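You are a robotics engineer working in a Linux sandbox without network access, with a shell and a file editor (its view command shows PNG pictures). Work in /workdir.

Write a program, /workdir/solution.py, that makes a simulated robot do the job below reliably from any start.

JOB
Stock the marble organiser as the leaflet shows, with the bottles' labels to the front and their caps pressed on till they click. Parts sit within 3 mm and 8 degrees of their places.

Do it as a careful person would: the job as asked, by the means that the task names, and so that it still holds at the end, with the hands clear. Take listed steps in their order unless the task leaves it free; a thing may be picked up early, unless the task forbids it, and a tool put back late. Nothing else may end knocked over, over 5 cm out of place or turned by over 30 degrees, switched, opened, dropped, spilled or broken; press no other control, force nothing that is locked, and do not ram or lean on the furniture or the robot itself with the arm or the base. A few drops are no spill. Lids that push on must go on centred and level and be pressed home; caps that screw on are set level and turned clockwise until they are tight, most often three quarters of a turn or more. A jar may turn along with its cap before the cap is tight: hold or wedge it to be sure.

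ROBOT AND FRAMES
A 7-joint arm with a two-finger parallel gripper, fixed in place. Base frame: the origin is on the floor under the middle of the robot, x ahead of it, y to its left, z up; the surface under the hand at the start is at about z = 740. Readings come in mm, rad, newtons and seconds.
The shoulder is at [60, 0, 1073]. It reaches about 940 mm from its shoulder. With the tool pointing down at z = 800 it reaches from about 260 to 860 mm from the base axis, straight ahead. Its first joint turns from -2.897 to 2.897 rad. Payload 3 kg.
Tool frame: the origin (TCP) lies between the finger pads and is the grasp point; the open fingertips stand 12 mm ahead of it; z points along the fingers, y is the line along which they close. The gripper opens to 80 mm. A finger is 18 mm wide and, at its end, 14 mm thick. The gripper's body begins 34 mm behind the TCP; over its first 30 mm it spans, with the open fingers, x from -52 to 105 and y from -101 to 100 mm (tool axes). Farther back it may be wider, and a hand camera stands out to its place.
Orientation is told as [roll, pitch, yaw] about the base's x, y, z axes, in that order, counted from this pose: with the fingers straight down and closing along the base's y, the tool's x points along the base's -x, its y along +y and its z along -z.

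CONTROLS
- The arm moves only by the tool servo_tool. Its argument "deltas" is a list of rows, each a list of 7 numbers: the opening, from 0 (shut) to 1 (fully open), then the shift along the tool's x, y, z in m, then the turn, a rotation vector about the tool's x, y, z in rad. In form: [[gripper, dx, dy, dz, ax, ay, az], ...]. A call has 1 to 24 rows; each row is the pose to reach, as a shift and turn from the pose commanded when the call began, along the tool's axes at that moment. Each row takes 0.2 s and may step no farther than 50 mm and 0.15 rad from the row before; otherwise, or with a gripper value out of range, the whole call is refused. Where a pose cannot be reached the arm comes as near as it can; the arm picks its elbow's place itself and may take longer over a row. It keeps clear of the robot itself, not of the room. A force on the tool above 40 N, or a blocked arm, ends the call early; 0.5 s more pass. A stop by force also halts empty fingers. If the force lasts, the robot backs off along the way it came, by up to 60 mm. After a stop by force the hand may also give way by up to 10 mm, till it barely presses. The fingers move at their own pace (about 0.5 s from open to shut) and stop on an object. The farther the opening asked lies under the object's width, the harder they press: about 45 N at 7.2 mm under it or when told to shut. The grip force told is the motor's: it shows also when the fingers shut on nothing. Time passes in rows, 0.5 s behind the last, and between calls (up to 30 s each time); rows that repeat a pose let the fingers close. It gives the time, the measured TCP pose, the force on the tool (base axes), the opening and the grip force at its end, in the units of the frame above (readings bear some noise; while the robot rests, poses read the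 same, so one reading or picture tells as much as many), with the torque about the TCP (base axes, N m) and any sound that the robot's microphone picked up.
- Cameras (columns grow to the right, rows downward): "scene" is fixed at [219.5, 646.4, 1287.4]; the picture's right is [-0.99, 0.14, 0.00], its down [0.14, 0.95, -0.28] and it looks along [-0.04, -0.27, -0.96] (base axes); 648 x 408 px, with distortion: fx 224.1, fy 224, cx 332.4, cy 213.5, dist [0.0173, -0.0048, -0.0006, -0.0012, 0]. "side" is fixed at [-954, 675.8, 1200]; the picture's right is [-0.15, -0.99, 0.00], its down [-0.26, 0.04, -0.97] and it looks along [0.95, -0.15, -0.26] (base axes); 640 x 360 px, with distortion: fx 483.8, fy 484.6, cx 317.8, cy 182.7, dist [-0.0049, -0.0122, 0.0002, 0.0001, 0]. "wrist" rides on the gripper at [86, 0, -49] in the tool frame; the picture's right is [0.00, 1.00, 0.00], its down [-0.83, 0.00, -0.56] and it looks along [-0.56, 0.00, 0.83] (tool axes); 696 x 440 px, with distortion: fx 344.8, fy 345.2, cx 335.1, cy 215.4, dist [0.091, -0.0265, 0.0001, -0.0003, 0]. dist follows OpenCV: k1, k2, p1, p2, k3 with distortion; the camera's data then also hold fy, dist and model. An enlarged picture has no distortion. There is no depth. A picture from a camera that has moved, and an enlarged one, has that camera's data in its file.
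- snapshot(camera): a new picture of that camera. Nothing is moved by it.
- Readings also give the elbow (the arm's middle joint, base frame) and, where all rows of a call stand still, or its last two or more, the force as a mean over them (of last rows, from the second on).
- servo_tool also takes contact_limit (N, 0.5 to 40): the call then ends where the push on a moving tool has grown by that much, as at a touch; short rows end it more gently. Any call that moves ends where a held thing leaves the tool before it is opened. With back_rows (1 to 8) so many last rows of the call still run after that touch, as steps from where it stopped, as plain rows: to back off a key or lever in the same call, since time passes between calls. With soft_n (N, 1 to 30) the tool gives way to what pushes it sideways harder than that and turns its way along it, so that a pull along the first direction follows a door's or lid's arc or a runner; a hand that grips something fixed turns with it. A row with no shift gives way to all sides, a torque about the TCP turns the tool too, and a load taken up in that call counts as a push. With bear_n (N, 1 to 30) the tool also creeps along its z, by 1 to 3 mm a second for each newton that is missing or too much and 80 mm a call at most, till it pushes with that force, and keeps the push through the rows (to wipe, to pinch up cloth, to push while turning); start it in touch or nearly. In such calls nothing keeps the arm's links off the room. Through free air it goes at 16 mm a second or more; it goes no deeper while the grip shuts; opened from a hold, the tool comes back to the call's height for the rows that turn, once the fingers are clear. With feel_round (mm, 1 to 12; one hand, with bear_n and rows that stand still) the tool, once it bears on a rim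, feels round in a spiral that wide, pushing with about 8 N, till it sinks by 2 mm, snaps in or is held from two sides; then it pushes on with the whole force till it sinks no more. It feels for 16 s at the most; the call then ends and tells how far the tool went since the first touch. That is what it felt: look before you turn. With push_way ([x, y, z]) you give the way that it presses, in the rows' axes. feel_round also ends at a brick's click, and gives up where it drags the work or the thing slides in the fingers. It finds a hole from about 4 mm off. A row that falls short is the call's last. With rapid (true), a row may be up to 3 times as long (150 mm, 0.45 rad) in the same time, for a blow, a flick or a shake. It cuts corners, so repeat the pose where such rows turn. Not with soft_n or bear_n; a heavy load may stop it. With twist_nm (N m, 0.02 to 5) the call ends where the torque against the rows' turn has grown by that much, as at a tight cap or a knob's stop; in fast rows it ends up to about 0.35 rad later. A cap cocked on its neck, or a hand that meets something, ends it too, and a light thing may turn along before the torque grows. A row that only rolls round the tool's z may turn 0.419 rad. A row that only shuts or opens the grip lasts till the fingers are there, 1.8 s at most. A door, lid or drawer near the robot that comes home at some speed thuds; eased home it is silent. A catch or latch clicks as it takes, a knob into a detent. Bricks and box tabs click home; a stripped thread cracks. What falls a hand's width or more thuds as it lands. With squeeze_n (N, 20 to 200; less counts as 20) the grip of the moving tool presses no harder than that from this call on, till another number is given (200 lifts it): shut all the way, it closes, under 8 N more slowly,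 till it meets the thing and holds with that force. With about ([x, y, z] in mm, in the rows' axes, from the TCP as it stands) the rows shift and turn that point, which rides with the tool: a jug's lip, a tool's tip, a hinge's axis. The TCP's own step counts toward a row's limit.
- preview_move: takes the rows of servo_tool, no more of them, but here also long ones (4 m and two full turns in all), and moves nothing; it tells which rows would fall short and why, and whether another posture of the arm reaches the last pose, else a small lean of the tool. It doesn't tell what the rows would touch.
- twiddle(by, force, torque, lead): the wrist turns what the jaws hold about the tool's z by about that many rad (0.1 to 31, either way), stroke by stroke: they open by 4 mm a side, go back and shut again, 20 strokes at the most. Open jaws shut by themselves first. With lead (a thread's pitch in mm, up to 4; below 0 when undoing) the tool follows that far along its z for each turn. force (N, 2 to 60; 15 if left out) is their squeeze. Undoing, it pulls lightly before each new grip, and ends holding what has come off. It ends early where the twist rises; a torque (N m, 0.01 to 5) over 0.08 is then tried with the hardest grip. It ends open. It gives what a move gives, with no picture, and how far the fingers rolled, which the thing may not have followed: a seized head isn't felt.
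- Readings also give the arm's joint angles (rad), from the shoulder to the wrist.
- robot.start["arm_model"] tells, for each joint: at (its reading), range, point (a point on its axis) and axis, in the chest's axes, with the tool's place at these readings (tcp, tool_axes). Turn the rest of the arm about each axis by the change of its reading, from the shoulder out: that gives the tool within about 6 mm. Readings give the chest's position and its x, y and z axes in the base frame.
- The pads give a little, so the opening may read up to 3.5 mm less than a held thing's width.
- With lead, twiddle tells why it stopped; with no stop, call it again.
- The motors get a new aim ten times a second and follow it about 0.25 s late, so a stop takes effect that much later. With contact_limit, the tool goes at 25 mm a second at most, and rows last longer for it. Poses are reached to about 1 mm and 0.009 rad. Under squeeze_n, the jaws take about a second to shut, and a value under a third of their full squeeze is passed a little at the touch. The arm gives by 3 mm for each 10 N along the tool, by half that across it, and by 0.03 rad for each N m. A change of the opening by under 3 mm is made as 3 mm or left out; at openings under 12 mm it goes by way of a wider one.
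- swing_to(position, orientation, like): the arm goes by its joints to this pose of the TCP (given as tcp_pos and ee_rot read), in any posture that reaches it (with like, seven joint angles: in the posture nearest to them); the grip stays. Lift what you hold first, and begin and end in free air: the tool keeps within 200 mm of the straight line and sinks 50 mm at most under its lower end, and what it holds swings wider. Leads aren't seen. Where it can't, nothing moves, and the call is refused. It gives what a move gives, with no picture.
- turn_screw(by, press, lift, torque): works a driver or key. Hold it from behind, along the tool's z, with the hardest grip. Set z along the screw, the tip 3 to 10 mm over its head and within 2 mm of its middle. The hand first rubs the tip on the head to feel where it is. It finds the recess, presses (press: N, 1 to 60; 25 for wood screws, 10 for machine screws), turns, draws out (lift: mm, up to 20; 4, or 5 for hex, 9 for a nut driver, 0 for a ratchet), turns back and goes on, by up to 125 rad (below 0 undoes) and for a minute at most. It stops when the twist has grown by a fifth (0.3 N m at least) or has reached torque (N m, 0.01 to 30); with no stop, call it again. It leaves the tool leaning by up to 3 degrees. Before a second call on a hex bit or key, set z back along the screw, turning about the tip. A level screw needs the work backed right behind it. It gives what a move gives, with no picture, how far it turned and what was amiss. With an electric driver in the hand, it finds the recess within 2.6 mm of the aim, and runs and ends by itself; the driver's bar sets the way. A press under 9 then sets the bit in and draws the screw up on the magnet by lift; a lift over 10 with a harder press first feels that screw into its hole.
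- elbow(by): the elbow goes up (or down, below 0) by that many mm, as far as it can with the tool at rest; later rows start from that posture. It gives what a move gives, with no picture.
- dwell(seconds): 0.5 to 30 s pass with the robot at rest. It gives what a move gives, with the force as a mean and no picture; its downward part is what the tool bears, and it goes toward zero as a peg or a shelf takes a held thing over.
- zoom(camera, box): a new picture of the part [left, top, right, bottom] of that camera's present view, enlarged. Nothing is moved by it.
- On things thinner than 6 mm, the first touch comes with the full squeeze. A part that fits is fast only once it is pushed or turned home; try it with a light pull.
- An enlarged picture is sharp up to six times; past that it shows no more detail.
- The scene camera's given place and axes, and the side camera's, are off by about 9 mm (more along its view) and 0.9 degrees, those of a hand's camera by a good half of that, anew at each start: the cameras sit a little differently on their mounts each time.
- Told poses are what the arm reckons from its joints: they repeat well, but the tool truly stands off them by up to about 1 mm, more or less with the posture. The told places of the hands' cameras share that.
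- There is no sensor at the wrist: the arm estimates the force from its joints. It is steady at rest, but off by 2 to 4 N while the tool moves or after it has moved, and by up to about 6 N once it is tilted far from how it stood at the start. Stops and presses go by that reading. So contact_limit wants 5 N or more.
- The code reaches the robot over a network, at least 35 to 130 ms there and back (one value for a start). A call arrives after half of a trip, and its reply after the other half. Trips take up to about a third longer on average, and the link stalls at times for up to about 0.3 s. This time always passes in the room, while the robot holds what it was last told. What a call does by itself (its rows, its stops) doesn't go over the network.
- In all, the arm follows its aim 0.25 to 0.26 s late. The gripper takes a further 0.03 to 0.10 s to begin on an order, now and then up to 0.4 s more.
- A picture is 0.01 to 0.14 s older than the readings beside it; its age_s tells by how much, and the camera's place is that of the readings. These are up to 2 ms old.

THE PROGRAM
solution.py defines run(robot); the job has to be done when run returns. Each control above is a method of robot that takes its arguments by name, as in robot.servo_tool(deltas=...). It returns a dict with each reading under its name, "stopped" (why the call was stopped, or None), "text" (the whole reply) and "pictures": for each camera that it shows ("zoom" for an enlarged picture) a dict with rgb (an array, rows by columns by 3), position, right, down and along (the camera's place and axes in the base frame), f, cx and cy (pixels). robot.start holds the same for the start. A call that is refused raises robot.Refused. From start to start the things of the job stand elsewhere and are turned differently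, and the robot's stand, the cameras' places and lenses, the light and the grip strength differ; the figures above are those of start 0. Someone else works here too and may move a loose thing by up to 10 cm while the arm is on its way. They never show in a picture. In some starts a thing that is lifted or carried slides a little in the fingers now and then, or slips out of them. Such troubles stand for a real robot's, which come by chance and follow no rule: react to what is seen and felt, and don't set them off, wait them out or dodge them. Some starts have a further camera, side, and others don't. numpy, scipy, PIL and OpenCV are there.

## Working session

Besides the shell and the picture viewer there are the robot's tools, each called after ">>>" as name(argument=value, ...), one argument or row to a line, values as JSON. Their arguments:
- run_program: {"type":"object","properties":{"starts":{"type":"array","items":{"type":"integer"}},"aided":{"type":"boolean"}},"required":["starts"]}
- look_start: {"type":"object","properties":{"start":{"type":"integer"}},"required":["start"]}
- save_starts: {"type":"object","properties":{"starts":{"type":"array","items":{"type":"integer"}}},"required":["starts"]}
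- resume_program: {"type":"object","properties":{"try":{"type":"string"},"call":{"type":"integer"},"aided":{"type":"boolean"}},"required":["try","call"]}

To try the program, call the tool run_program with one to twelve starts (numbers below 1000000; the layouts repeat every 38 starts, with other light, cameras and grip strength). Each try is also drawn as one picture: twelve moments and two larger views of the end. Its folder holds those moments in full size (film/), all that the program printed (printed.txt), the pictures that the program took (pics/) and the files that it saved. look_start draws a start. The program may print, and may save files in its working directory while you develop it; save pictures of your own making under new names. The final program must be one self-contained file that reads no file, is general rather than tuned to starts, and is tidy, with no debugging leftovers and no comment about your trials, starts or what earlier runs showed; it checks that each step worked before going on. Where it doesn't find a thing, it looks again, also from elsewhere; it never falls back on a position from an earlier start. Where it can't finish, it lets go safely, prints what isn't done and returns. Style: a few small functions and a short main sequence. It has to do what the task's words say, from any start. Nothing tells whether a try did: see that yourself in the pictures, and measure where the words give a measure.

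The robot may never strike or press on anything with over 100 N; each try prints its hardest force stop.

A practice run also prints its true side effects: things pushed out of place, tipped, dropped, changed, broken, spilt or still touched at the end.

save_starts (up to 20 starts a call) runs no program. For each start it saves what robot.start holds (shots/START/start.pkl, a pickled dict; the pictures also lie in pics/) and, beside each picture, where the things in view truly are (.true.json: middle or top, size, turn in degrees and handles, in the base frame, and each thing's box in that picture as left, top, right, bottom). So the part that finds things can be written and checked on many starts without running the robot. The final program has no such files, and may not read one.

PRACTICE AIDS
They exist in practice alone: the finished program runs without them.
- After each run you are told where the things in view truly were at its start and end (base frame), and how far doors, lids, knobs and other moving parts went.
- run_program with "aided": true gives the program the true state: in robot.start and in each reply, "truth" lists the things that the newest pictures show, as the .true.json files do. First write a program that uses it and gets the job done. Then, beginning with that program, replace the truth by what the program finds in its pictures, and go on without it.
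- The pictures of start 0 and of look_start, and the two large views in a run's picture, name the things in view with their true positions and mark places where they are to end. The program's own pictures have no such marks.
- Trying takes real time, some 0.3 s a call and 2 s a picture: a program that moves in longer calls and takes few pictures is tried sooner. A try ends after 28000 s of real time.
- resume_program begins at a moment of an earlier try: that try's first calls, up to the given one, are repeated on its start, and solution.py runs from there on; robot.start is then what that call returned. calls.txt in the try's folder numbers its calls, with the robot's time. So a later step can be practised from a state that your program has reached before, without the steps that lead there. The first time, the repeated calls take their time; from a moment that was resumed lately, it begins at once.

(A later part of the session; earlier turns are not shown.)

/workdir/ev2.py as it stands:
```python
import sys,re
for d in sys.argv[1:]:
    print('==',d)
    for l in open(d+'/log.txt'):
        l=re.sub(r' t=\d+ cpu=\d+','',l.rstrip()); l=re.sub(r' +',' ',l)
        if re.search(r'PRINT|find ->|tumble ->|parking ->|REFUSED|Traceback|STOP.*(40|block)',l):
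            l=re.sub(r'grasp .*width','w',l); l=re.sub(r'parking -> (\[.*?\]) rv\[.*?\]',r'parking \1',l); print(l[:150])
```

```bash
cd /workdir && cat src/g_arm.py src/h_job.py
```

```text
# ---------------------------------------------------------------- the arm

class Mishap(Exception):
    """A step did not work out."""


class Arm:
    """Moves the tool to poses in the base frame and keeps the latest readings."""

    def __init__(self, robot):
        self.robot, self.heard, self.mount, self.bias = robot, '', np.eye(4), np.zeros(3)
        self.read(robot.start)
        self.aim, self.opening = self.pose, 80.0

    def read(self, reply):
        self.pose = shift(*reply['tcp_pos'])
        self.pose[:3, :3] = Rotation.from_euler('xyz', reply['ee_rot']).as_matrix() @ DOWN[:3, :3]
        self.gap, self.stopped = reply['finger_gap'], reply['stopped']
        self.gripping = self.gap > 1 and reply['finger_force'] > 8
        self.heard += str(reply.get('heard') or '')

    def servo(self, steps, **limits):
        """Runs rows and keeps track of the commanded pose; after a touch that lies on the rows' line."""
        rows = np.c_[np.full(len(steps), self.opening / 80), steps[:, :3] / 1000, steps[:, 3:]]
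        self.read(self.robot.servo_tool(deltas=rows.tolist(), **limits))
        way, went = steps[-1, :3], (inv(self.aim) @ self.pose)[:3, 3]
        self.aim = self.aim @ nudge(steps[-1] * (went @ way / (way @ way + 1e-9) if self.stopped else 1))
        if 'measured' in str(self.stopped) or norm((self.aim - self.pose)[:3, 3]) > 6:
            self.aim = self.pose

    def line(self, target, pace=40.0, **limits):
        """Goes straight to a pose in rows of at most pace mm; tells whether it got there without a stop."""
        way = np.r_[(inv(self.aim) @ target)[:3, 3], rotvec(inv(self.aim) @ target)]
        count = int(np.clip(np.ceil(max(norm(way[:3]) / pace, norm(way[3:]) / 0.1)), 1, 24))
        self.servo(np.outer(np.arange(1, count + 1) / count, way), **limits)
        return not self.stopped and norm((target - self.pose)[:3, 3]) < 4

    def swing(self, target, halvings=2):
        """Goes to a pose by the joints; a way that is refused is tried in halves."""
        joints = posture(np.array([self.aim, target]))
        try:
            self.read(self.robot.swing_to(
                position=target[:3, 3].tolist(), like=joints[1].tolist(),
                orientation=Rotation.from_matrix((target @ DOWN)[:3, :3]).as_euler('xyz').tolist()))
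        except self.robot.Refused as refusal:
            if not halvings:
                raise Mishap(refusal) from None
            halfway = link_poses(joints.mean(0, keepdims=True))[-1, 0]
            return self.swing(halfway, halvings - 1) and self.swing(target, halvings - 1)
        self.aim = self.pose if self.stopped else target
        return not self.stopped

    def glide(self, target):
        """Goes the way of a swing, but gently."""
        joints = posture(np.array([self.aim, target]))
        path = link_poses(np.linspace(*joints, 20))[-1]
        steps = inv(path[:-1]) @ path[1:]
        count = int(19 * max(norm(steps[:, :3, 3], axis=1).max() / 22, norm(rotvec(steps), axis=1).max() / 0.1)) + 1
        for part in np.array_split(link_poses(np.linspace(*joints, count + 1))[-1, 1:], count // 24 + 1):
            steps = inv(self.aim) @ part
            self.servo(np.c_[steps[:, :3, 3], rotvec(steps)])
            if self.stopped:
                self.aim = self.pose
                return False
        return norm((target - self.pose)[:3, 3]) < 4 or self.swing(target)

    def grip(self, opening):
        self.opening = float(np.clip(opening, 0, 80))
        self.servo(np.zeros((1, 6)), squeeze_n=20)

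    def view(self):
        picture = self.robot.snapshot(camera='wrist')['pictures']['wrist']
        view = View(picture, [apply(self.pose, block) for block in finger_blocks(self.gap, 1.5)], self.mount, self.bias)
        view.tool = self.pose
        return view


# ---------------------------------------------------------------- looking

# Where the tool stands for a survey, in the organiser's frame, and which way the camera faces (degrees).
SURVEY = [(0, -130, 90), (-330, -120, 90), (-200, -40, 180), (-200, 230, 180), (-330, 280, 270), (-300, 40, 0),
          (0, 230, 270), (300, 40, 180), (330, 280, 270), (200, 230, 0), (200, -40, 0), (330, -120, 90)]


class Bench:
    """What is known of the things on the table, and the arm that works among them."""

    def __init__(self, robot):
        self.robot, self.arm = robot, Arm(robot)
        self.organiser, self.leaflet, self.stand, self.parts = furnish()
        self.things = [self.organiser, self.leaflet, self.stand, *self.parts]
        self.done, self.surveys = set(), 0
        self.grey = self.held = self.hold = None

    @property
    def loose(self):
        return [part for part in self.parts if part not in self.done]

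    def relief(self, without=None):
        return Relief([thing for thing in self.things if thing not in (without, self.held)])

    def look(self):
        view = self.arm.view()
        if self.grey is not None:
            view.name_colours(self.grey)
        if self.held:
            self.held.pose = self.arm.pose @ self.hold
        return view

    def travel(self, target):
        """Takes the hand, with what it holds, up, across and down to a pose."""
        arm, points = self.arm, hand_points(self.arm.gap)
        if self.held:
            points = np.r_[points, apply(self.hold, skin(self.held.blocks))]
        middle = self.organiser.pose @ standing(0, -20, 120, np.pi / 2) @ DOWN
        first, *stops = route(arm.aim, target, points, self.relief(), middle)
        move = arm.glide if self.held else arm.swing
        there = (first[2, 3] < arm.aim[2, 3] + 1 or arm.line(first, 20)) and all(move(stop) for stop in stops)
        if not (there and (stops[-1][2, 3] < target[2, 3] + 1 or arm.line(target, 20))):
            raise Mishap(f'stopped on the way ({arm.stopped})')

    def look_from(self, x, y, z, heading):
        """A view with the open hand upright at or near this place of the organiser's frame."""
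        if self.arm.gap < 75:
            self.arm.grip(80)
        pose = self.organiser.pose @ standing(x, y, z, np.radians(heading)) @ DOWN
        out = pose[:2, 3] - SHOULDER[:2]
        pose[:2, 3] = SHOULDER[:2] + unit(out) * np.clip(norm(out), 340, 760)
        poses = np.array([raised(pose, up) @ turn(z=yaw) for up in range(0, 240, 30) for yaw in (0, -0.3, 0.3, -0.6, 0.6)])
        self.travel(poses[(in_reach(poses) & (self.relief().room(poses, hand_points(80))[2] > 25)).argmax()])
        return self.look()

    def look_at(self, pose, headings, height):
        x, y, z = (inv(self.organiser.pose) @ pose)[:3, 3]
        back = 0.68 * (height + 49) - 86
        return [self.look_from(x - back * np.cos(np.radians(h)), y - back * np.sin(np.radians(h)), z + height, h)
                for h in headings]

    def survey(self):
        """Views of the whole table, each time from other places."""
        self.surveys += 1
        spread, height, swivel = [(1, 305, 0), (1.15, 240, 25), (0.85, 270, -25)][(self.surveys - 1) % 3]
        return [self.look_from(x * spread, y, height, heading + swivel) for x, y, heading in SURVEY]


def find_organiser(bench):
    """Finds the organiser roughly in the scene camera's picture, else by sweeping the hand's camera round."""
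    arm = bench.arm
    arm.line(raised(arm.aim, max(0, 1045 - arm.aim[2, 3])))
    guesses = [organiser_guess(View(bench.robot.snapshot(camera='scene')['pictures']['scene']), bench.organiser)]
    for bearing in (0, -0.6, 0.6, 1.2, -1.2):
        if guesses[-1][0] > 0.6:
            break
        arm.swing(shift(*SHOULDER[:2]) @ turn(z=bearing) @ shift(400, 0, 1045) @ DOWN)
        guesses.append(organiser_guess(arm.view(), bench.organiser))
    bench.organiser.pose = max(guesses, key=lambda guess: guess[0])[1]


def calibrate(bench, views):
    """Fits the organiser's pose and the way the hand's camera sits on its mount to the slab's edges."""
    spread = [8, 8, 0, 0, 0, 0.02, 6, 6, 6, 0.015, 0.015, 0.015]
    support = align(bench.organiser, views, bench.things, spread, (12, 8, 4, 3))
    if support < 0.6:
        raise Mishap('the organiser was not found')
    bench.arm.mount = inv(views[0].told) @ views[0].pose


def take_stock(bench):
    """Surveys the table and finds everything on it."""
    views = bench.survey()
    slopes = np.vstack([np.c_[view.tool[:3, :3], np.eye(3)[:, :2]] for view in views])
    bench.arm.bias[:2] = np.linalg.lstsq(slopes, np.hstack([(v.told - v.tool)[:3, 3] for v in views]), rcond=None)[0][3:]
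    for view in views:
        view.pose = view.told = shift(*-bench.arm.bias) @ view.told
    align(bench.organiser, views[:1], [], [25, 25, 0, 0, 0, 0.06], (0, 0, 4))
    calibrate(bench, views)
    bench.grey = table_grey(views, bench.organiser.pose)
    for view in views:
        view.name_colours(bench.grey)
    locate(bench, [bench.leaflet, *bench.parts], views)
    close = [bench.look_from(x, y, 135, h) for x, y, h in ((-50, 0, 0), (0, -20, 90), (50, 0, 180), (0, 20, 270))]
    calibrate(bench, views + close)
    if any(part.pose is None for part in bench.parts):
        locate(bench, [part for part in bench.parts if part.pose is None], views + bench.survey())


def face(bench, part, views):
    """Turns a bottle's pose so that its -y is the middle of its label."""
    if part.labelled:
        part.pose = part.pose @ turn(z=label_turn(part, views, bench.things))
        align(part, views, bench.things, [1, 1, 0, 0, 0, 0.25], (0, 4, 3))


def locate(bench, things, views):
    """Looks for some things in these views, the big ones first; those not found are left without a pose."""
    for thing in things:
        thing.pose = None
    for thing in sorted(things, key=lambda t: (t.closure, t.name == 'card', -np.ptp(t.corners, axis=0)[:2].prod())):
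        spot(thing, views, bench.things)
        if thing.pose is not None:
            face(bench, thing, views)
            if thing.name == 'card':
                bench.stand.pose = raised(thing.pose, -4)


def strays(bench, view):
    """The loose parts that this view should show but that are not where they were."""
    missing = []
    for part in bench.loose:
        if part.pose is not None and part.name != 'card' and view.takes_in(part):
            share, seen = colour_share(part, [view], bench.things)
            if seen > 400 and share < 0.35 and align(replace(part), [view], [], [2, 2, 0, 0, 0, 0]) < 0.35:
                missing.append(part)
    return missing


def measure(bench, part, views):
    """Fits a part that is in or on its place; returns the share of its edges found."""
    guess, part.pose = part.pose, part.goal @ turn(z=yaw_of(inv(part.goal) @ part.pose))
    face(bench, part, views)
    spin = 0 if part.round else 0.03
    share = align(part, views, bench.things, [1.5, 1.5, 1, 0.02, 0.02, spin], (6, 4, 3))
    if share < 0.55:
        part.pose = guess
        share = align(part, views, bench.things, [4, 4, 7, 0.1, 0.12, 2 * spin], (0, 0, 5, 3))
    return share


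def sits(bench, part, views):
    """Tells whether a part sits in its place, well within the tolerance."""
    share, off, middle = measure(bench, part, views), inv(part.goal) @ part.pose, [0, 0, part.height / 2]
    askew = abs(yaw_of(off)) if part.labelled else 0
    return share > 0.45 and norm(apply(off, middle) - middle) < 2.8 and tilt_of(off) < 0.1 and askew < 0.09


def in_place(bench, part):
    return sits(bench, part, bench.look_at(raised(part.goal, part.height / 2), (55, 125), 110))


def find(bench, part, views):
    """Looks for a part that may lie any way up, in these views and then from close by."""
    share, pose, last = 0, None, [part.middle] if part.pose is not None else []
    for site in chain(last, islice(sites(part, views, bench.things), 4)):
        share, pose = max((share, pose), any_way_up(part, views, bench.things, site), key=lambda fit: fit[0])
        if share > 0.6:
            break
    if share > 0.3:
        part.pose = pose
        views = views + bench.look_at(part.middle, (45, 135, 225, 315), 130)
        share, pose = any_way_up(part, views, bench.things, part.middle)
    part.pose = pose if share > 0.5 else None
    if part.pose is not None:
        part.pose = pose if part.round else print_up(part, views, bench.things)
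        face(bench, part, views)


def search(bench, lost):
    """Looks round the place where a part last was; failing that, over the whole table."""
    if lost.pose is not None:
        views = bench.look_at(shift(*lost.middle[:2, 3], TABLE), (0, 90, 180, 270), 230)
        missing = {part for view in views for part in strays(bench, view)}
        locate(bench, [part for part in bench.loose if part in missing and part is not lost], views)
        if lost in missing or apart(lost.pose, lost.goal) > 15 or measure(bench, lost, views) < 0.55:
            find(bench, lost, views)
    if any(part.pose is None for part in bench.loose):
        views = bench.survey()
        locate(bench, [part for part in bench.loose if part.pose is None or part is not lost], views)
        for part in bench.loose:
            if part.pose is None:
                find(bench, part, views)


# ---------------------------------------------------------------- handling

TRIES = 12
SEATED = 4.5    # a part that bears no higher than this above its target has gone in


def take(bench, part, plan):
    """Comes over a part, makes sure of where it is, grips it and lifts it."""
    arm, spread = bench.arm, np.array([2, 2, 0.1, 0, 0, 0 if part.round and tilt_of(part.pose) < 0.2 else 0.03])
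    arm.grip(plan.opening)
    bench.travel(raised(part.pose @ plan.grasp, HOVER))
    views = [bench.look()]
    if align(part, views, bench.things, 2 * spread, pivot=part.middle) < 0.4 or strays(bench, views[0]):
        raise Mishap('things have moved')
    if not arm.line(part.pose @ plan.grasp, 5, contact_limit=7):
        raise Mishap('the fingers met something')
    views.append(bench.look())
    if align(part, views, bench.things, spread, (6, 3, 3), part.middle) < 0.35:
        raise Mishap('it has moved')
    arm.grip(0)
    if not max(1, plan.width - 4) < arm.gap < min(plan.width + 20, max(plan.width + 4, plan.opening - 12)):
        raise Mishap(f'the fingers closed to {arm.gap} mm')
    bench.held, bench.hold = part, lined_up(part, plan, inv(arm.pose) @ part.pose)
    if not arm.line(raised(arm.aim, HOVER), 12):
        raise Mishap(f'stopped while lifting ({arm.stopped})')


def lined_up(part, plan, seen):
    """The part's pose in the hand once the fingers have centred and squared it."""
    hold = inv(plan.hold)
    hold[[0, 2], 3] += (seen - inv(plan.grasp))[[0, 2], 3]
    return hold @ turn(z=yaw_of(plan.grasp @ seen) * part.round)


def way_out(pose):
    """The direction from which a part comes to a pose, and in which the hand leaves it."""
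    return pose[:3, 2] if tilt_of(pose) < 0.2 else UP


def sink(bench, target, feel=False):
    """Lowers the held part till it bears; returns how far above the target it stays."""
    arm, hold, part, up = bench.arm, bench.hold, bench.held, way_out(target)

    def lower(height, pace, **limits):
        return arm.line(shift(*height * up) @ target @ inv(hold), pace, **limits)

    def above():
        return up @ (arm.pose @ hold - target)[:3, 3]

    if lower(30, 10):
        target = shift(*((arm.aim - arm.pose) @ hold)[:2, 3]) @ target
        if lower(15, 5, contact_limit=7):
            lower(0 if part.lean else -3, 1.5, contact_limit=9 if part.round else 6)
    if feel and arm.gripping and above() > SEATED:
        arm.servo(np.zeros((3, 6)), bear_n=8, feel_round=4, push_way=(-up @ arm.pose[:3, :3]).tolist())
    if not arm.gripping:
        raise Mishap('it slipped out')
    return above()


def set_in(bench, part, plan):
    """Carries the held part over its place, sights that place, sets the part in and lets go."""
    arm, host = bench.arm, replace(part.host)
    others = [thing for thing in bench.things if thing is not part.host]
    bench.travel(raised(host.pose @ plan.target @ inv(bench.hold), 45))
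    for feel in (False, True):
        if align(host, [bench.look()], others, [3, 3, 0.3, 0, 0, 0 if part.closure else 0.01], (6, 4, 3)) < 0.4:
            raise Mishap('its place is not to be seen')
        target = host.pose @ plan.target
        if sink(bench, target, feel) < SEATED:
            return let_go(bench)
        arm.line(raised(arm.aim, 15), 5)
        arm.line(raised(target @ inv(bench.hold), 45), 10)
    raise Mishap('it does not go in')


def park(bench):
    """Sets the held part down on the table, the card in its stand, and lets go."""
    part = bench.held
    part.pose = bench.arm.pose @ bench.hold
    if part.name == 'card':
        target = raised(bench.stand.pose, 4) @ turn(z=np.pi * (abs(yaw_of(inv(bench.stand.pose) @ part.pose)) > 1.6))
    else:
        target = parking(part, bench.hold, bench.arm.gap, bench.relief(), bench.organiser.pose)
    if target is None:
        raise Mishap('there is no room to set it down')
    bench.travel(raised(target @ inv(bench.hold), 45))
    sink(bench, target, feel=part.name == 'card')
    let_go(bench)


def let_go(bench):
    arm, part = bench.arm, bench.held
    part.pose, bench.held = arm.pose @ bench.hold, None
    arm.grip(arm.gap + 8)
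    arm.line(shift(*HOVER * way_out(part.pose)) @ arm.aim, 10)


def press(bench, part):
    """Presses on a cap or lid with the shut fingers; tells whether it is home, by its click or its height."""
    arm, click = bench.arm, part.name == 'cap'
    top = shift(*part.pose[:2, 3], part.goal[2, 3] + part.height + 13)
    poses = np.array([top @ turn(z=yaw) @ DOWN for yaw in np.radians(np.arange(0, 360, 15))])
    pose = poses[hand_costs(raised(poses, 6), 0, bench.relief(part)).argmin()]
    arm.grip(0)
    bench.travel(raised(pose, 35))
    for force in (25, 40) if click else (15, 30):
        arm.line(raised(pose, 7), 6, contact_limit=7)
        arm.line(raised(pose, -8 - 0.6 * force), 2.5, contact_limit=force)
        level = abs(arm.pose[2, 3] - pose[2, 3])
        arm.line(raised(pose, 35), 10)
        if level < 1.2 or (click and 'snap' in arm.heard):
            return True
    return False


def recover(bench, part):
    """Empties the hand after a mishap and lifts it clear."""
    arm = bench.arm
    try:
        if bench.held and arm.gripping:
            return park(bench)
    except Mishap:
        if arm.gripping:
            arm.line(raised(arm.aim, TABLE - replace(part, pose=arm.aim @ bench.hold).lowest), 5, contact_limit=6)
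            return let_go(bench)
    if bench.held:
        bench.held, pose = None, arm.pose @ bench.hold
        part.pose = standing(*pose[:2, 3], part.goal[2, 3] if apart(pose, part.goal) < 15 else TABLE, yaw_of(pose))
    arm.grip(max(arm.gap, part.grip[0]) + 10)
    arm.line(raised(arm.aim, HOVER), 10)


def transfer(bench, part):
    """Takes a part to its place, or parks it for a better grip; tells whether it is in its place."""
    if part.pose is None:
        raise Mishap('it is not to be seen')
    around = bench.relief(part)
    plan = (choose(part, around) if tilt_of(part.pose) < 0.5 else None) or tumble(part, around)
    if plan is None:
        raise Mishap('there is no room to grip it')
    bench.arm.heard = ''
    take(bench, part, plan)
    if plan.target is None:
        park(bench)
        return False
    set_in(bench, part, plan)
    return (not part.closure or press(bench, part)) and in_place(bench, part)


def stock(bench, part):
    """Brings one part to its place, looking for it anew after each try that falls short."""
    bench.done.discard(part)
    for attempt in range(TRIES):
        try:
            if attempt or part.pose is None:
                search(bench, part)
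            if transfer(bench, part):
                return bench.done.add(part)
        except Mishap as mishap:
            print(f'{part.name}: {mishap}')
            recover(bench, part)


def close_up(bench, closure):
    """Makes a closure one thing with its host, and sets that anew if it has turned or shifted."""
    host = closure.host
    host.blocks = host.blocks + [block + closure.place for block in closure.blocks]
    host.marks, closure.pose = host.marks if host.labelled else None, None
    if not in_place(bench, host):
        stock(bench, host)


def inspect(bench):
    """Looks over the stocked organiser and sets anew what has been disturbed."""
    views = bench.look_at(bench.organiser.pose, (50, 90, 130), 200)
    for part in bench.parts:
        if part in bench.done and not part.closure and not (sits(bench, part, views) or in_place(bench, part)):
            stock(bench, part)


def run(robot):
    bench = Bench(robot)
    try:
        find_organiser(bench)
        take_stock(bench)
        for part in bench.parts:
            if not part.closure or part.host in bench.done:
                stock(bench, part)
            if part.closure and part in bench.done:
                close_up(bench, part)
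        inspect(bench)
    except (Mishap, robot.Refused) as mishap:
        print(f'Giving up: {mishap}')
        if bench.held:
            recover(bench, bench.held)
    left = [part.name for part in bench.loose]
    print('Not done: ' + ', '.join(left) if left else 'The organiser is stocked.')
```

```bash
cd /workdir && cat tail.py drop2.py
```

```text
# ---- development aids
import pickle as _pk, time as _tm, traceback as _tb, os as _os
_log = open('log.txt', 'w', buffering=1)
_rec = []
_n = {'call': 0, 'pic': 0, 't': 0.0, 'bench': None}
np.set_printoptions(precision=1, suppress=True, linewidth=200)
def L(*a): print(f"[{_n['call']} t={_n['t']:.0f} cpu={_tm.process_time():.0f}]", *a, file=_log)
def P(p):
    return 'None' if p is None else f"{p[:3,3]} rv{np.degrees(rotvec(p))}"
def PT(p): return f"{p[:3,3]} rpy{np.degrees(Rotation.from_matrix((p@DOWN)[:3,:3]).as_euler('xyz'))}"
class _Robot:
    def __init__(s, r): s.r, s.start, s.Refused = r, r.start, r.Refused
    def __getattr__(s, name):
        def call(**k):
            _n['call'] += 1
            try: rep = getattr(s.r, name)(**k)
            except s.r.Refused as e:
                L('   REFUSED', name, e); raise
            _n['t'] = rep.get('time_s', _n['t'])
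            if name in ('snapshot', 'zoom'):
                b = _n['bench']; L('   ', name, k.get('camera'))
                _rec.append(dict(call=_n['call'], camera=k.get('camera'), truth=rep.get('truth'), tool=b.arm.pose, gap=b.arm.gap, poses=[t.pose for t in b.things], stack=[f.name for f in _tb.extract_stack()],
                                 held=b.things.index(b.held) if b.held else None, hold=b.hold, part=_n.get('part')))
                tr = rep.get('truth') or ()
                for t in (tr['things'] if isinstance(tr, dict) else tr):
                    if b.held and abs(t['size'][0] - np.ptp(b.held.corners[:, 0])) < 1.5 and norm(np.array(t['centre']) - b.arm.pose[:3, 3]) < 90:
                        mid = apply(b.arm.pose @ b.hold, [0, 0, b.held.corners[:, 2].max() / 2 + .3])
                        if norm(mid - t['centre']) < 40: L('  TRUE in hand', t['name'], 'off', (np.array(t['centre']) - mid) @ b.arm.pose[:3, :3], 'tilt', t.get('tilt'), 'yaw', t['yaw'], 'exp', P(b.arm.pose @ b.hold))
            else:
                extra = {a: b for a, b in k.items() if a not in ('deltas', 'position', 'orientation', 'like')}
                L('   ', name[:5], len(k.get('deltas', ())), extra or '', np.array(rep['tcp_pos']), np.degrees(rep['ee_rot']), 'F', np.array(rep['ft_force']), 'gap', rep['finger_gap'], rep['finger_force'],
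                  'STOP ' + str(rep['stopped']) if rep['stopped'] else '', 'HEARD ' + str(rep['heard']) if rep.get('heard') else '')
            return rep
        return call
def _draw(view, things):
    im = cv2.resize(np.uint8(view.image[:, :, ::-1] ** (1 / 2.2) * 255), None, fx=2, fy=2, interpolation=cv2.INTER_CUBIC)
    for t, col in things:
        if t.pose is None: continue
        p, n = outline(view, t, [])
        for q in view.project(apply(t.pose, p)): cv2.circle(im, tuple(np.int32(((q + .5) * 2 - .5).round())), 1, col, -1)
    return im
_align, _depth = align, [0]
def align(thing, views, others, spread, widths=(0, 4, 3), pivot=None):
    before = replace(thing)
    s = _align(thing, views, others, spread, widths, pivot)
    if not _depth[0]:
        _n['pic'] += 1
        d = inv(before.pose if pivot is None else pivot) @ thing.pose @ inv(before.pose) @ (before.pose if pivot is None else pivot)
        L(f" align#{_n['pic']} {thing.name} n={len(views)} s={s:.2f} d={P(d)} -> {P(thing.pose)}")
        if len(views) <= 2:
            cv2.imwrite(f"a{_n['pic']:03d}.jpg", np.hstack([_draw(v, [(before, (255, 128, 0)), (thing, (0, 0, 255))]) for v in views]), [cv2.IMWRITE_JPEG_QUALITY, 88])
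    return s
def _wrap(name, quiet=False, show=lambda r, *a, **k: r):
    f = globals()[name]
    def g(*a, **k):
        if not quiet: L(name.upper(), *[x.name for x in a if isinstance(x, Thing)])
        _depth[0] += quiet
        if name == 'stock': _n['part'] = a[0].things.index(a[1])
        try: r = f(*a, **k)
        finally: _depth[0] -= quiet
        out = show(r, *a, **k)
        if out is not None: L(' ', name, '->', out)
        return r
    globals()[name] = g
_wrap('spot', True, lambda r, t, *a: f"{t.name} {r:.2f} {P(t.pose)}")
_wrap('strays', True, lambda r, *a: [p.name for p in r] or None)
_wrap('choose', True, lambda r, *a, **k: r and f"staged={r.target is None} grasp {PT(r.grasp)} open {r.opening:.0f} target {P(r.target)}")
def _truth_near(t, pose):
    if pose is None: return ''
    m = replace(t, pose=pose).middle[:3, 3]
    c = [x for r in _rec[-4:] if r['truth'] for x in (r['truth']['things'] if isinstance(r['truth'], dict) else r['truth']) if abs(x['size'][0] - np.ptp(t.corners[:, 0])) < 1.5 and (not t.labelled or t.name.split()[0] in x['name']) and norm(x['centre'] - m) < 60]
    x = c and min(c, key=lambda x: norm(x['centre'] - m))
    return f"mid {m} tilt {np.degrees(tilt_of(pose)):.0f} low {replace(t, pose=pose).lowest - TABLE:.0f}" + (f" TRUE off {m - x['centre']} tilt {x['tilt']}" if x else '')
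_wrap('any_way_up', True, lambda r, t, v, *a: f"{t.name} n={len(v)} s={r[0]:.2f} {_truth_near(t, r[1])}")
_wrap('find', False, lambda r, b, t, *a: f"{t.name} {_truth_near(t, t.pose) or 'LOST'}")
_wrap('tumble', True, lambda r, t, *a: r and f"tool tilt {np.degrees(tilt_of(t.pose @ r.grasp @ DOWN)):.0f} grasp {PT(r.grasp)} width {r.width:.0f} open {r.opening:.0f}")
_wrap('parking', True, lambda r, t, h, *a: 'NOWHERE' if r is None else f"{P(r)} tilt {np.degrees(tilt_of(r)):.0f} tool tilt {np.degrees(tilt_of(r @ inv(h) @ DOWN)):.0f}")
_wrap('label_turn', True, lambda r, *a: f"{np.degrees(r):.1f}")
for _f in ('take', 'set_in', 'park', 'press', 'in_place', 'sits', 'search', 'recover', 'sink', 'stock', 'inspect'):
    if _f in globals(): _wrap(_f)
_line = Arm.line
def _line2(self, target, *a, **k):
    r = _line(self, target, *a, **k); b = _n['bench']
    if b.held and _tb.extract_stack()[-2].name == 'lower': L('     resid', np.array2string(((self.pose - self.aim) @ b.hold)[:3, 3], precision=2))
    return r
Arm.line = _line2
_run = run
import builtins as _bi
def print(*a, **k):
    if 'file' not in k: L('PRINT', *a)
    _bi.print(*a, **k)
_Bench = Bench.__init__
def _init(self, robot): _Bench(self, robot); _n['bench'] = self
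Bench.__init__ = _init
def run(robot):
    try: _run(_Robot(robot))
    except Exception:
        print(_tb.format_exc()[-300:]); L(_tb.format_exc())
    b = _n['bench']
    _pk.dump([(t.name, t.pose) for t in b.things] + [('mount', b.arm.mount)], open('end.pkl', 'wb'))
    _pk.dump(dict(rec=_rec, mount=b.arm.mount, bias=b.arm.bias, grey=b.grey), open('rec.pkl', 'wb'))
    print('calls', _n['call'], 'sim', _n['t'], 'cpu', round(_tm.process_time()))

_set_in, _dropped, _rng = set_in, set(), []
DROP_P, DROP_TILT, DROP_ONLY = 1.0, 0.5, None
def set_in(bench, part, plan):
    if not _rng: _rng.append(np.random.default_rng(int(abs(bench.organiser.pose[0, 3] * 1000)) % 9973))
    rng, arm = _rng[0], bench.arm
    if part in _dropped or (DROP_ONLY and bench.parts.index(part) not in DROP_ONLY) or rng.random() > DROP_P:
        _dropped.add(part); return _set_in(bench, part, plan)
    _dropped.add(part)
    end = raised(part.host.pose @ plan.target @ inv(bench.hold), 45); u = rng.uniform(0.05, 0.6)
    at = link_poses(np.linspace(*posture(np.array([arm.aim, end])), 101)[int(100 * u)][None])[-1, 0]
    rel = bench.relief(); pts = np.r_[hand_points(arm.gap), apply(bench.hold, skin(part.blocks))]
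    at = at @ turn(*rng.uniform(-DROP_TILT, DROP_TILT, 2)); at[2, 3] = TABLE + 80
    while min(rel.room(at[None], pts)[2, 0], apply(at, pts)[:, 2].min() - TABLE - 30) < 22: at = raised(at, 10)
    bench.travel(at)
    arm.opening = 80; arm.servo(np.outer([1, 2], [*rng.uniform(-8, 8, 2), 0, 0, 0, 0]))
    raise Mishap('DROPPED on purpose')
```

```bash
cd /workdir && python3 ev2.py runs/021_start1 | cut -c1-140; ls runs/021_start1 | grep -v '^a[0-9]'
```

```text
== runs/021_start1
[43] PRINT shampoo bottle: DROPPED on purpose
[61] find -> shampoo bottle mid [284. 499.3 754.1] tilt 90 low 0 TRUE off [0. 0.3 0.1] tilt 90
[61] tumble -> tool tilt 18 w 28 open 44
[68] parking [ 11.9 688.6 742.9] tilt 18 tool tilt 54
[93] find -> shampoo bottle mid [ 10.4 688.3 773.5] tilt 0 low 1 TRUE off [ 0.4 -0.7 -0.5] tilt 0
[123] PRINT conditioner bottle: DROPPED on purpose
[141] find -> conditioner bottle mid [ 461.3 1008.6 762. ] tilt 125 low -3 TRUE off [ 12.3 -20.4 8. ] tilt 90
[141] PRINT conditioner bottle: there is no room to grip it
[159] find -> conditioner bottle mid [ 447.3 1028.4 753.8] tilt 91 low -0 TRUE off [-1.7 -0.6 -0.2] tilt 90
[159] PRINT conditioner bottle: there is no room to grip it
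[177] find -> conditioner bottle mid [ 446.6 1027.2 754.5] tilt 92 low 0 TRUE off [-2.4 -1.8 0.5] tilt 90
[177] PRINT conditioner bottle: there is no room to grip it
[195] find -> conditioner bottle mid [ 445.5 1024.9 756.2] tilt 95 low 0 TRUE off [-3.5 -4.1 2.2] tilt 90
[195] PRINT conditioner bottle: there is no room to grip it
[213] find -> conditioner bottle mid [ 446.8 1027. 754.6] tilt 92 low 0 TRUE off [-2.2 -2. 0.6] tilt 90
[213] PRINT conditioner bottle: there is no room to grip it
[231] find -> conditioner bottle LOST
[255] find -> conditioner bottle LOST
[263] find -> card mid [738.7 67.2 771.9] tilt 1 low 4 TRUE off [-0.3 0.2 -0.1] tilt 0
[263] PRINT conditioner bottle: it is not to be seen
[297] find -> conditioner bottle mid [ 446.4 1027.8 754.2] tilt 87 low -1 TRUE off [-2.6 -1.2 0.2] tilt 90
[297] PRINT conditioner bottle: there is no room to grip it
[315] find -> conditioner bottle LOST
[347] find -> conditioner bottle mid [ 446.9 1029.7 752.8] tilt 90 low -1 TRUE off [-2.1 0.7 -1.2] tilt 90
[347] PRINT conditioner bottle: there is no room to grip it
[365] find -> conditioner bottle LOST
[389] PRINT conditioner bottle: there is no room to grip it
[407] find -> conditioner bottle LOST
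[439] find -> conditioner bottle mid [ 446.5 1027.1 754.9] tilt 87 low -1 TRUE off [-2.5 -1.9 0.9] tilt 90
[439] PRINT conditioner bottle: there is no room to grip it
[457] find -> conditioner bottle LOST
[489] find -> conditioner bottle mid [ 446.5 1029.3 752.6] tilt 90 low -1 TRUE off [-2.5 0.3 -1.4] tilt 90
[489] PRINT conditioner bottle: there is no room to grip it
[500] PRINT bath gel bottle: DROPPED on purpose
[518] find -> bath gel bottle mid [153.3 681.6 754.2] tilt 90 low 0 TRUE off [ 0.3 -0.4 0.2] tilt 90
[518] tumble -> tool tilt 30 w 28 open 44
[525] parking [ 31.2 674.8 738.5] tilt 0 tool tilt 60
[550] find -> bath gel bottle mid [ 30.9 674.7 773.2] tilt 0 low 1 TRUE off [-0.1 -0.3 -0.8] tilt 0
[581] PRINT lotion bottle: DROPPED on purpose
[599] find -> lotion bottle mid [302.8 571.7 754.2] tilt 91 low 0 TRUE off [-1.2 -0.3 0.2] tilt 90
[599] tumble -> tool tilt 25 w 28 open 44
[606] parking [217.4 594.1 741.4] tilt 12 tool tilt 54
[631] find -> lotion bottle mid [217.2 594.4 773.6] tilt 0 low 2 TRUE off [ 0.2 -0.6 -0.4] tilt 0
[661] PRINT cap: DROPPED on purpose
[679] find -> cap mid [215.5 549.8 748.7] tilt 179 low 1
[679] tumble -> tool tilt 29 w 22 open 38
[686] parking [ 66.4 693.4 754.4] tilt 105 tool tilt 45
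[711] find -> cap mid [ 69. 692.5 751.1] tilt 96 low -0
[711] tumble -> tool tilt 18 w 22 open 38
[714] PRINT cap: things have moved
[733] find -> cap mid [ 69.4 690.7 751. ] tilt 172 low 2
[733] tumble -> tool tilt 28 w 22 open 38
[736] PRINT cap: things have moved
[755] find -> cap mid [ 68.6 692.3 751.6] tilt 100 low -0
[755] tumble -> tool tilt 16 w 22 open 38
[760] PRINT cap: it has moved
[779] find -> cap mid [ 69.6 691.5 751.6] tilt 164 low 1
[779] tumble -> tool tilt 26 w 22 open 38
[782] PRINT cap: things have moved
[801] find -> cap mid [ 69.5 691.5 751. ] tilt 90 low 0
[801] tumble -> tool tilt 30 w 22 open 38
[808] parking [ 76. 695.2 742.8] tilt 18 tool tilt 42
[833] find -> cap mid [ 73.6 696. 748.6] tilt 179 low 1
[833] tumble -> tool tilt 29 w 22 open 38
[840] parking [ 66.4 693.4 754.4] tilt 105 tool tilt 45
[865] find -> cap mid [ 70.2 690.2 751. ] tilt 90 low 0
[865] tumble -> tool tilt 24 w 22 open 38
[868] PRINT cap: things have moved
[887] find -> cap LOST
[919] find -> conditioner bottle mid [ 445.5 1020.6 753.7] tilt 91 low -1 TRUE off [-3.5 -8.4 -0.3] tilt 90
[956] PRINT cap: DROPPED on purpose
[974] find -> cap mid [191.3 493.3 750.9] tilt 92 low -0 TRUE off [ 0.3 -0.7 -0.1] tilt 90
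[974] tumble -> tool tilt 20 w 22 open 38
[981] parking [176.4 506.4 744.4] tilt 27 tool tilt 45
[1006] find -> cap mid [180.9 504.7 748.8] tilt 178 low 1 TRUE off [-0.1 -0.3 0.8] tilt 180
[1006] tumble -> tool tilt 28 w 22 open 38
[1013] parking [172.1 505.2 754.4] tilt 105 tool tilt 45
[1038] find -> cap mid [174.2 504.3 751.3] tilt 93 low 0 TRUE off [ 0.2 -0.7 0.3] tilt 90
[1038] tumble -> tool tilt 27 w 22 open 38
[1045] parking [182.7 505.2 743.3] tilt 21 tool tilt 45
[1070] find -> cap mid [181.9 502. 748.7] tilt 179 low 1
[1070] tumble -> tool tilt 29 w 22 open 38
[1077] parking [172.1 505.2 754.4] tilt 105 tool tilt 45
[1102] find -> cap mid [174.8 496.1 751.3] tilt 152 low -1 TRUE off [-0.2 -0.9 0.3] tilt 90
[1102] tumble -> tool tilt 38 w 22 open 38
[1107] PRINT cap: it has moved
[1126] find -> cap mid [174.5 496.6 751.3] tilt 90 low 0 TRUE off [-0.5 -0.4 0.3] tilt 90
[1126] tumble -> tool tilt 48 w 22 open 38
[1133] parking [177.9 503.6 742.8] tilt 18 tool tilt 24
[1158] find -> cap mid [180. 504.1 747.1] tilt 4 low -1 TRUE off [-0. -0.9 -0.9] tilt 0
[1190] PRINT cap: things have moved
[1209] find -> cap mid [ 69.5 690.6 751.2] tilt 99 low -1
[1209] tumble -> tool tilt 15 w 22 open 38
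[1212] PRINT cap: things have moved
[1231] find -> cap mid [ 69.5 690.6 751.3] tilt 99 low -1
[1231] tumble -> tool tilt 15 w 22 open 38
[1234] PRINT cap: things have moved
[1253] find -> cap mid [ 69.6 689.9 751.7] tilt 162 low 1
[1253] tumble -> tool tilt 24 w 22 open 38
[1256] PRINT cap: things have moved
[1275] find -> cap mid [ 69.6 689.8 750.6] tilt 28 low -1
[1278] PRINT cap: things have moved
[1297] find -> cap mid [ 69.7 689.5 751.3] tilt 164 low 1
[1297] tumble -> tool tilt 26 w 21 open 37
[1300] PRINT cap: things have moved
[1319] find -> cap mid [ 69.9 690.6 751.1] tilt 99 low -1
[1319] tumble -> tool tilt 15 w 22 open 38
[1322] PRINT cap: things have moved
[1341] find -> cap mid [ 69.6 689.6 750.9] tilt 87 low -0
[1341] tumble -> tool tilt 51 w 22 open 38
[1349] parking [ 61.8 684.4 741.7] tilt 12 tool tilt 24
[1374] find -> cap mid [ 61.8 684.3 747.3] tilt 5 low -1
[1383] PRINT cap: DROPPED on purpose
[1401] find -> cap mid [344.2 554.4 748.6] tilt 179 low 1
[1401] tumble -> tool tilt 42 w 22 open 38
[1408] parking [210.3 614.5 755.6] tilt 111 tool tilt 27
[1433] find -> cap mid [209.1 614.2 751.3] tilt 91 low 0
[1433] tumble -> tool tilt 25 w 22 open 38
[1440] parking [209.4 598.8 743.3] tilt 21 tool tilt 45
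[1466] find -> cap mid [210.4 598.6 747.4] tilt 6 low -1
[1498] find -> conditioner bottle LOST
[1536] PRINT glass: DROPPED on purpose
[1554] find -> glass mid [599.3 491.6 766.5] tilt 90 low -1 TRUE off [-0.7 0.6 -0.5] tilt 90
[1586] find -> conditioner bottle mid [ 445.4 1027.2 754.6] tilt 87 low -1 TRUE off [-3.6 -1.8 0.6] tilt 90
[1586] tumble -> tool tilt 30 w 54 open 70
[1594] parking [251.1 575.3 746.2] tilt 15 tool tilt 45
[1620] find -> glass mid [257.7 583.6 779.1] tilt 180 low 1
[1620] tumble -> tool tilt 36 w 54 open 70
[1625] PRINT glass: things have moved
[1643] find -> glass mid [348. 601.6 778.8] tilt 180 low 0
[1643] tumble -> tool tilt 36 w 54 open 70
[1651] parking [123.1 727.9 770.9] tilt 93 tool tilt 51
[1677] find -> glass mid [ 81. 727.7 766.8] tilt 91 low -1 TRUE off [ 0. -0.3 -0.2] tilt 90
[1677] tumble -> tool tilt 55 w 54 open 70
[1685] parking [116.1 717.3 739.2] tilt 0 tool tilt 36
[1710] find -> glass mid [116.4 717.2 778.4] tilt 0 low 1 TRUE off [ 0.4 -0.8 -0.6] tilt 0
[1741] PRINT glass: DROPPED on purpose
[1759] find -> glass mid [522.8 511. 766.6] tilt 90 low -1 TRUE off [-0.2 1. -0.4] tilt 90
[1759] tumble -> tool tilt 6 w 54 open 70
[1766] parking [234.6 584.2 751.5] tilt 27 tool tilt 69
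[1792] find -> glass mid [232.6 589.4 779.1] tilt 180 low 1 TRUE off [-0.4 -0.6 0.1] tilt 180
[1792] tumble -> tool tilt 36 w 54 open 70
[1800] parking [123.1 727.9 770.8] tilt 93 tool tilt 51
[1827] find -> glass mid [ 80.4 728.2 766.5] tilt 89 low -1 TRUE off [-0.6 0.2 -0.5] tilt 90
[1827] tumble -> tool tilt 59 w 54 open 70
[1836] parking [ 52.4 717.3 739.2] tilt 0 tool tilt 30
[1862] find -> glass mid [ 52.7 717.7 779. ] tilt 180 low 0 TRUE off [-0.3 -0.3 0. ] tilt 180
[1862] tumble -> tool tilt 36 w 54 open 70
[1866] PRINT glass: things have moved
[1884] find -> glass mid [ 52.8 717.6 778.9] tilt 180 low 0 TRUE off [-0.2 -0.4 -0.1] tilt 180
[1884] tumble -> tool tilt 36 w 54 open 70
[1892] parking [ 13.6 717.3 770.9] tilt 93 tool tilt 51
[1918] find -> glass mid [ 54.8 717.6 766.1] tilt 90 low -1 TRUE off [-0.2 -0.4 -0.9] tilt 90
[1918] tumble -> tool tilt 54 w 54 open 70
[1926] parking [ 94.9 717.3 739.2] tilt 0 tool tilt 36
[1952] find -> glass mid [ 95.2 717.1 778.8] tilt 180 low 0 TRUE off [ 0.2 -0.9 -0.2] tilt 180
[1952] tumble -> tool tilt 36 w 54 open 70
[1960] parking [ 56. 717.3 770.8] tilt 93 tool tilt 51
[1986] find -> glass mid [ 96.7 716.8 765.9] tilt 90 low -1 TRUE off [ 0.7 -0.2 -1.1] tilt 90
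[1986] tumble -> tool tilt 54 w 54 open 70
[1994] parking [137.3 717.3 739.2] tilt 0 tool tilt 36
[2020] find -> glass mid [138. 718.2 778.7] tilt 180 low 0 TRUE off [ 0. -0.8 -0.3] tilt 180
[2020] tumble -> tool tilt 36 w 54 open 70
[2028] parking [ 24.2 727.9 770.8] tilt 93 tool tilt 51
[2054] find -> glass mid [ 64.9 721. 766.1] tilt 90 low -1 TRUE off [-1.1 -1. -0.9] tilt 90
[2054] tumble -> tool tilt 54 w 54 open 70
[2062] parking [ 41.8 706.6 739.2] tilt 0 tool tilt 36
[2087] find -> glass mid [ 42.3 706.3 778.7] tilt 0 low 1 TRUE off [ 0.3 -0.7 -0.3] tilt 0
[2118] PRINT dental kit: DROPPED on purpose
[2136] find -> dental kit mid [325.2 422.5 774.6] tilt 0 low 18 TRUE off [ 0.2 -0.5 -0.4] tilt 0
[2165] PRINT comb: DROPPED on purpose
[2183] find -> comb mid [357. 672.6 747. ] tilt 90 low 0 TRUE off [-0. -0.4 0. ] tilt 90
[2183] tumble -> tool tilt 24 w 40 open 56
[2190] parking [282.1 704.5 814.8] tilt 90 tool tilt 66
[2216] find -> comb mid [274.8 685.7 815.2] tilt 90 low 0 TRUE off [-0.2 -0.3 0.2] tilt 90
[2216] tumble -> tool tilt 42 w 14 open 30
[2225] parking [275.2 685.6 739.7] tilt 0 tool tilt 48
[2250] find -> comb mid [275.1 685.9 759.5] tilt 1 low -1 TRUE off [ 0.1 -0.1 -0.5] tilt 0
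[2281] REFUSED swing_to it found no way there; nothing moved
[2283] REFUSED swing_to it found no way there; nothing moved
[2285] REFUSED swing_to it found no way there; nothing moved
[2285] PRINT shower cap: it found no way there; nothing moved
[2285] parking [720.9 261.5 739.7] tilt 0 tool tilt 0
[2308] find -> shower cap mid [720.9 261.7 765.8] tilt 0 low 0 TRUE off [-0.1 -0.3 -0.2] tilt 0
[2339] PRINT sewing kit: DROPPED on purpose
[2357] find -> sewing kit mid [810.6 195.7 761.8] tilt 1 low -0 TRUE off [-0.4 0.7 -0.2] tilt 0
[2410] PRINT cotton pad jar: DROPPED on purpose
[2428] find -> cotton pad jar mid [570.9 164.2 762.1] tilt 0 low 1 TRUE off [-0.1 0.2 0.1] tilt 0
[2456] PRINT bath salts jar: DROPPED on purpose
[2474] find -> bath salts jar mid [614.8 267.3 760.6] tilt 90 low -0 TRUE off [-1.2 0.3 -0.4] tilt 90
[2474] tumble -> tool tilt 24 w 52 open 68
[2482] parking [650.5 166.5 760.9] tilt 90 tool tilt 5
[2505] find -> bath salts jar mid [666.5 189.9 761.4] tilt 90 low 0 TRUE off [-0.5 -0.1 0.4] tilt 90
[2505] tumble -> tool tilt 30 w 42 open 58
[2513] parking [583.1 102.4 739. ] tilt 0 tool tilt 60
[2538] find -> bath salts jar mid [582.4 101.7 767.1] tilt 180 low 0 TRUE off [-0.6 -0.3 0.1] tilt 180
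[2538] tumble -> tool tilt 60 w 42 open 58
[2546] parking [610.7 146.2 763.7] tilt 93 tool tilt 27
[2571] find -> bath salts jar mid [636.4 156.7 761.3] tilt 88 low -1 TRUE off [-0.6 -0.3 0.3] tilt 90
[2571] tumble -> tool tilt 28 w 42 open 58
[2579] parking [604.3 81.2 739. ] tilt 0 tool tilt 60
[2605] find -> bath salts jar mid [604.4 81.5 766.8] tilt 0 low 1 TRUE off [-0.6 0.5 -0.2] tilt 0
[2633] PRINT bamboo lid: DROPPED on purpose
[2651] find -> bamboo lid mid [664.6 196.2 751.8] tilt 1 low -0 TRUE off [-0.4 0.2 -0.2] tilt 0
[2690] PRINT cork: DROPPED on purpose
[2708] find -> cork mid [448.8 203.4 760.6] tilt 140 low 0 TRUE off [-0.2 0.4 0.6] tilt 138
[2708] tumble -> tool tilt 2 w 41 open 57
[2716] parking [585.6 56.1 761.3] tilt 93 tool tilt 45
[2742] find -> cork mid [591. 47.3 760.1] tilt 89 low -0 TRUE off [-1. 0.3 0.1] tilt 90
[2742] tumble -> tool tilt 53 w 41 open 57
[2750] parking [581. 60.7 743.4] tilt 12 tool tilt 24
[2775] find -> cork mid [583.3 60.3 749.5] tilt 1 low -1 TRUE off [-0.7 0.3 -0.5] tilt 0
[2809] PRINT Not done: conditioner bottle, cap
[2809] PRINT calls 2809 sim 6114.2 cpu 1285
calls.txt
end.pkl
film
film.png
log.txt
pics
printed.txt
rec.pkl
solution.py
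```

```bash
cd /workdir && tail -12 runs/021_start1/printed.txt | cut -c1-400; grep -n 'STOP' runs/021_start1/log.txt | grep -v 'contact_limit' | cut -c1-330 | head -20; grep -n -i '155' runs/021_start1/calls.txt | grep -i 'stop\| N' | head -5 | cut -c1-300; head -3 runs/021_start1/calls.txt | cut -c1-300
```

```text
glass: DROPPED on purpose
glass: things have moved
dental kit: DROPPED on purpose
comb: DROPPED on purpose
shower cap: it found no way there; nothing moved
sewing kit: DROPPED on purpose
cotton pad jar: DROPPED on purpose
bath salts jar: DROPPED on purpose
bamboo lid: DROPPED on purpose
cork: DROPPED on purpose
Not done: conditioner bottle, cap
calls 2809 sim 6114.2 cpu 1285
3601:[2256 t=5039 cpu=1133]     servo 1 {'squeeze_n': 20} [274.2 686.9 773.8] [ -0.5   0.4 159.7] F [ 0.1  0.  -2. ] gap 13.7 18.6 STOP stopped in row 1: the force on the tool passed its limit at 155 N (the readings are from after the stop); the commanded pose is now the measured one 
1 0.8 s servo_tool
2 0.8 s snapshot
3 5.7 s swing_to
```

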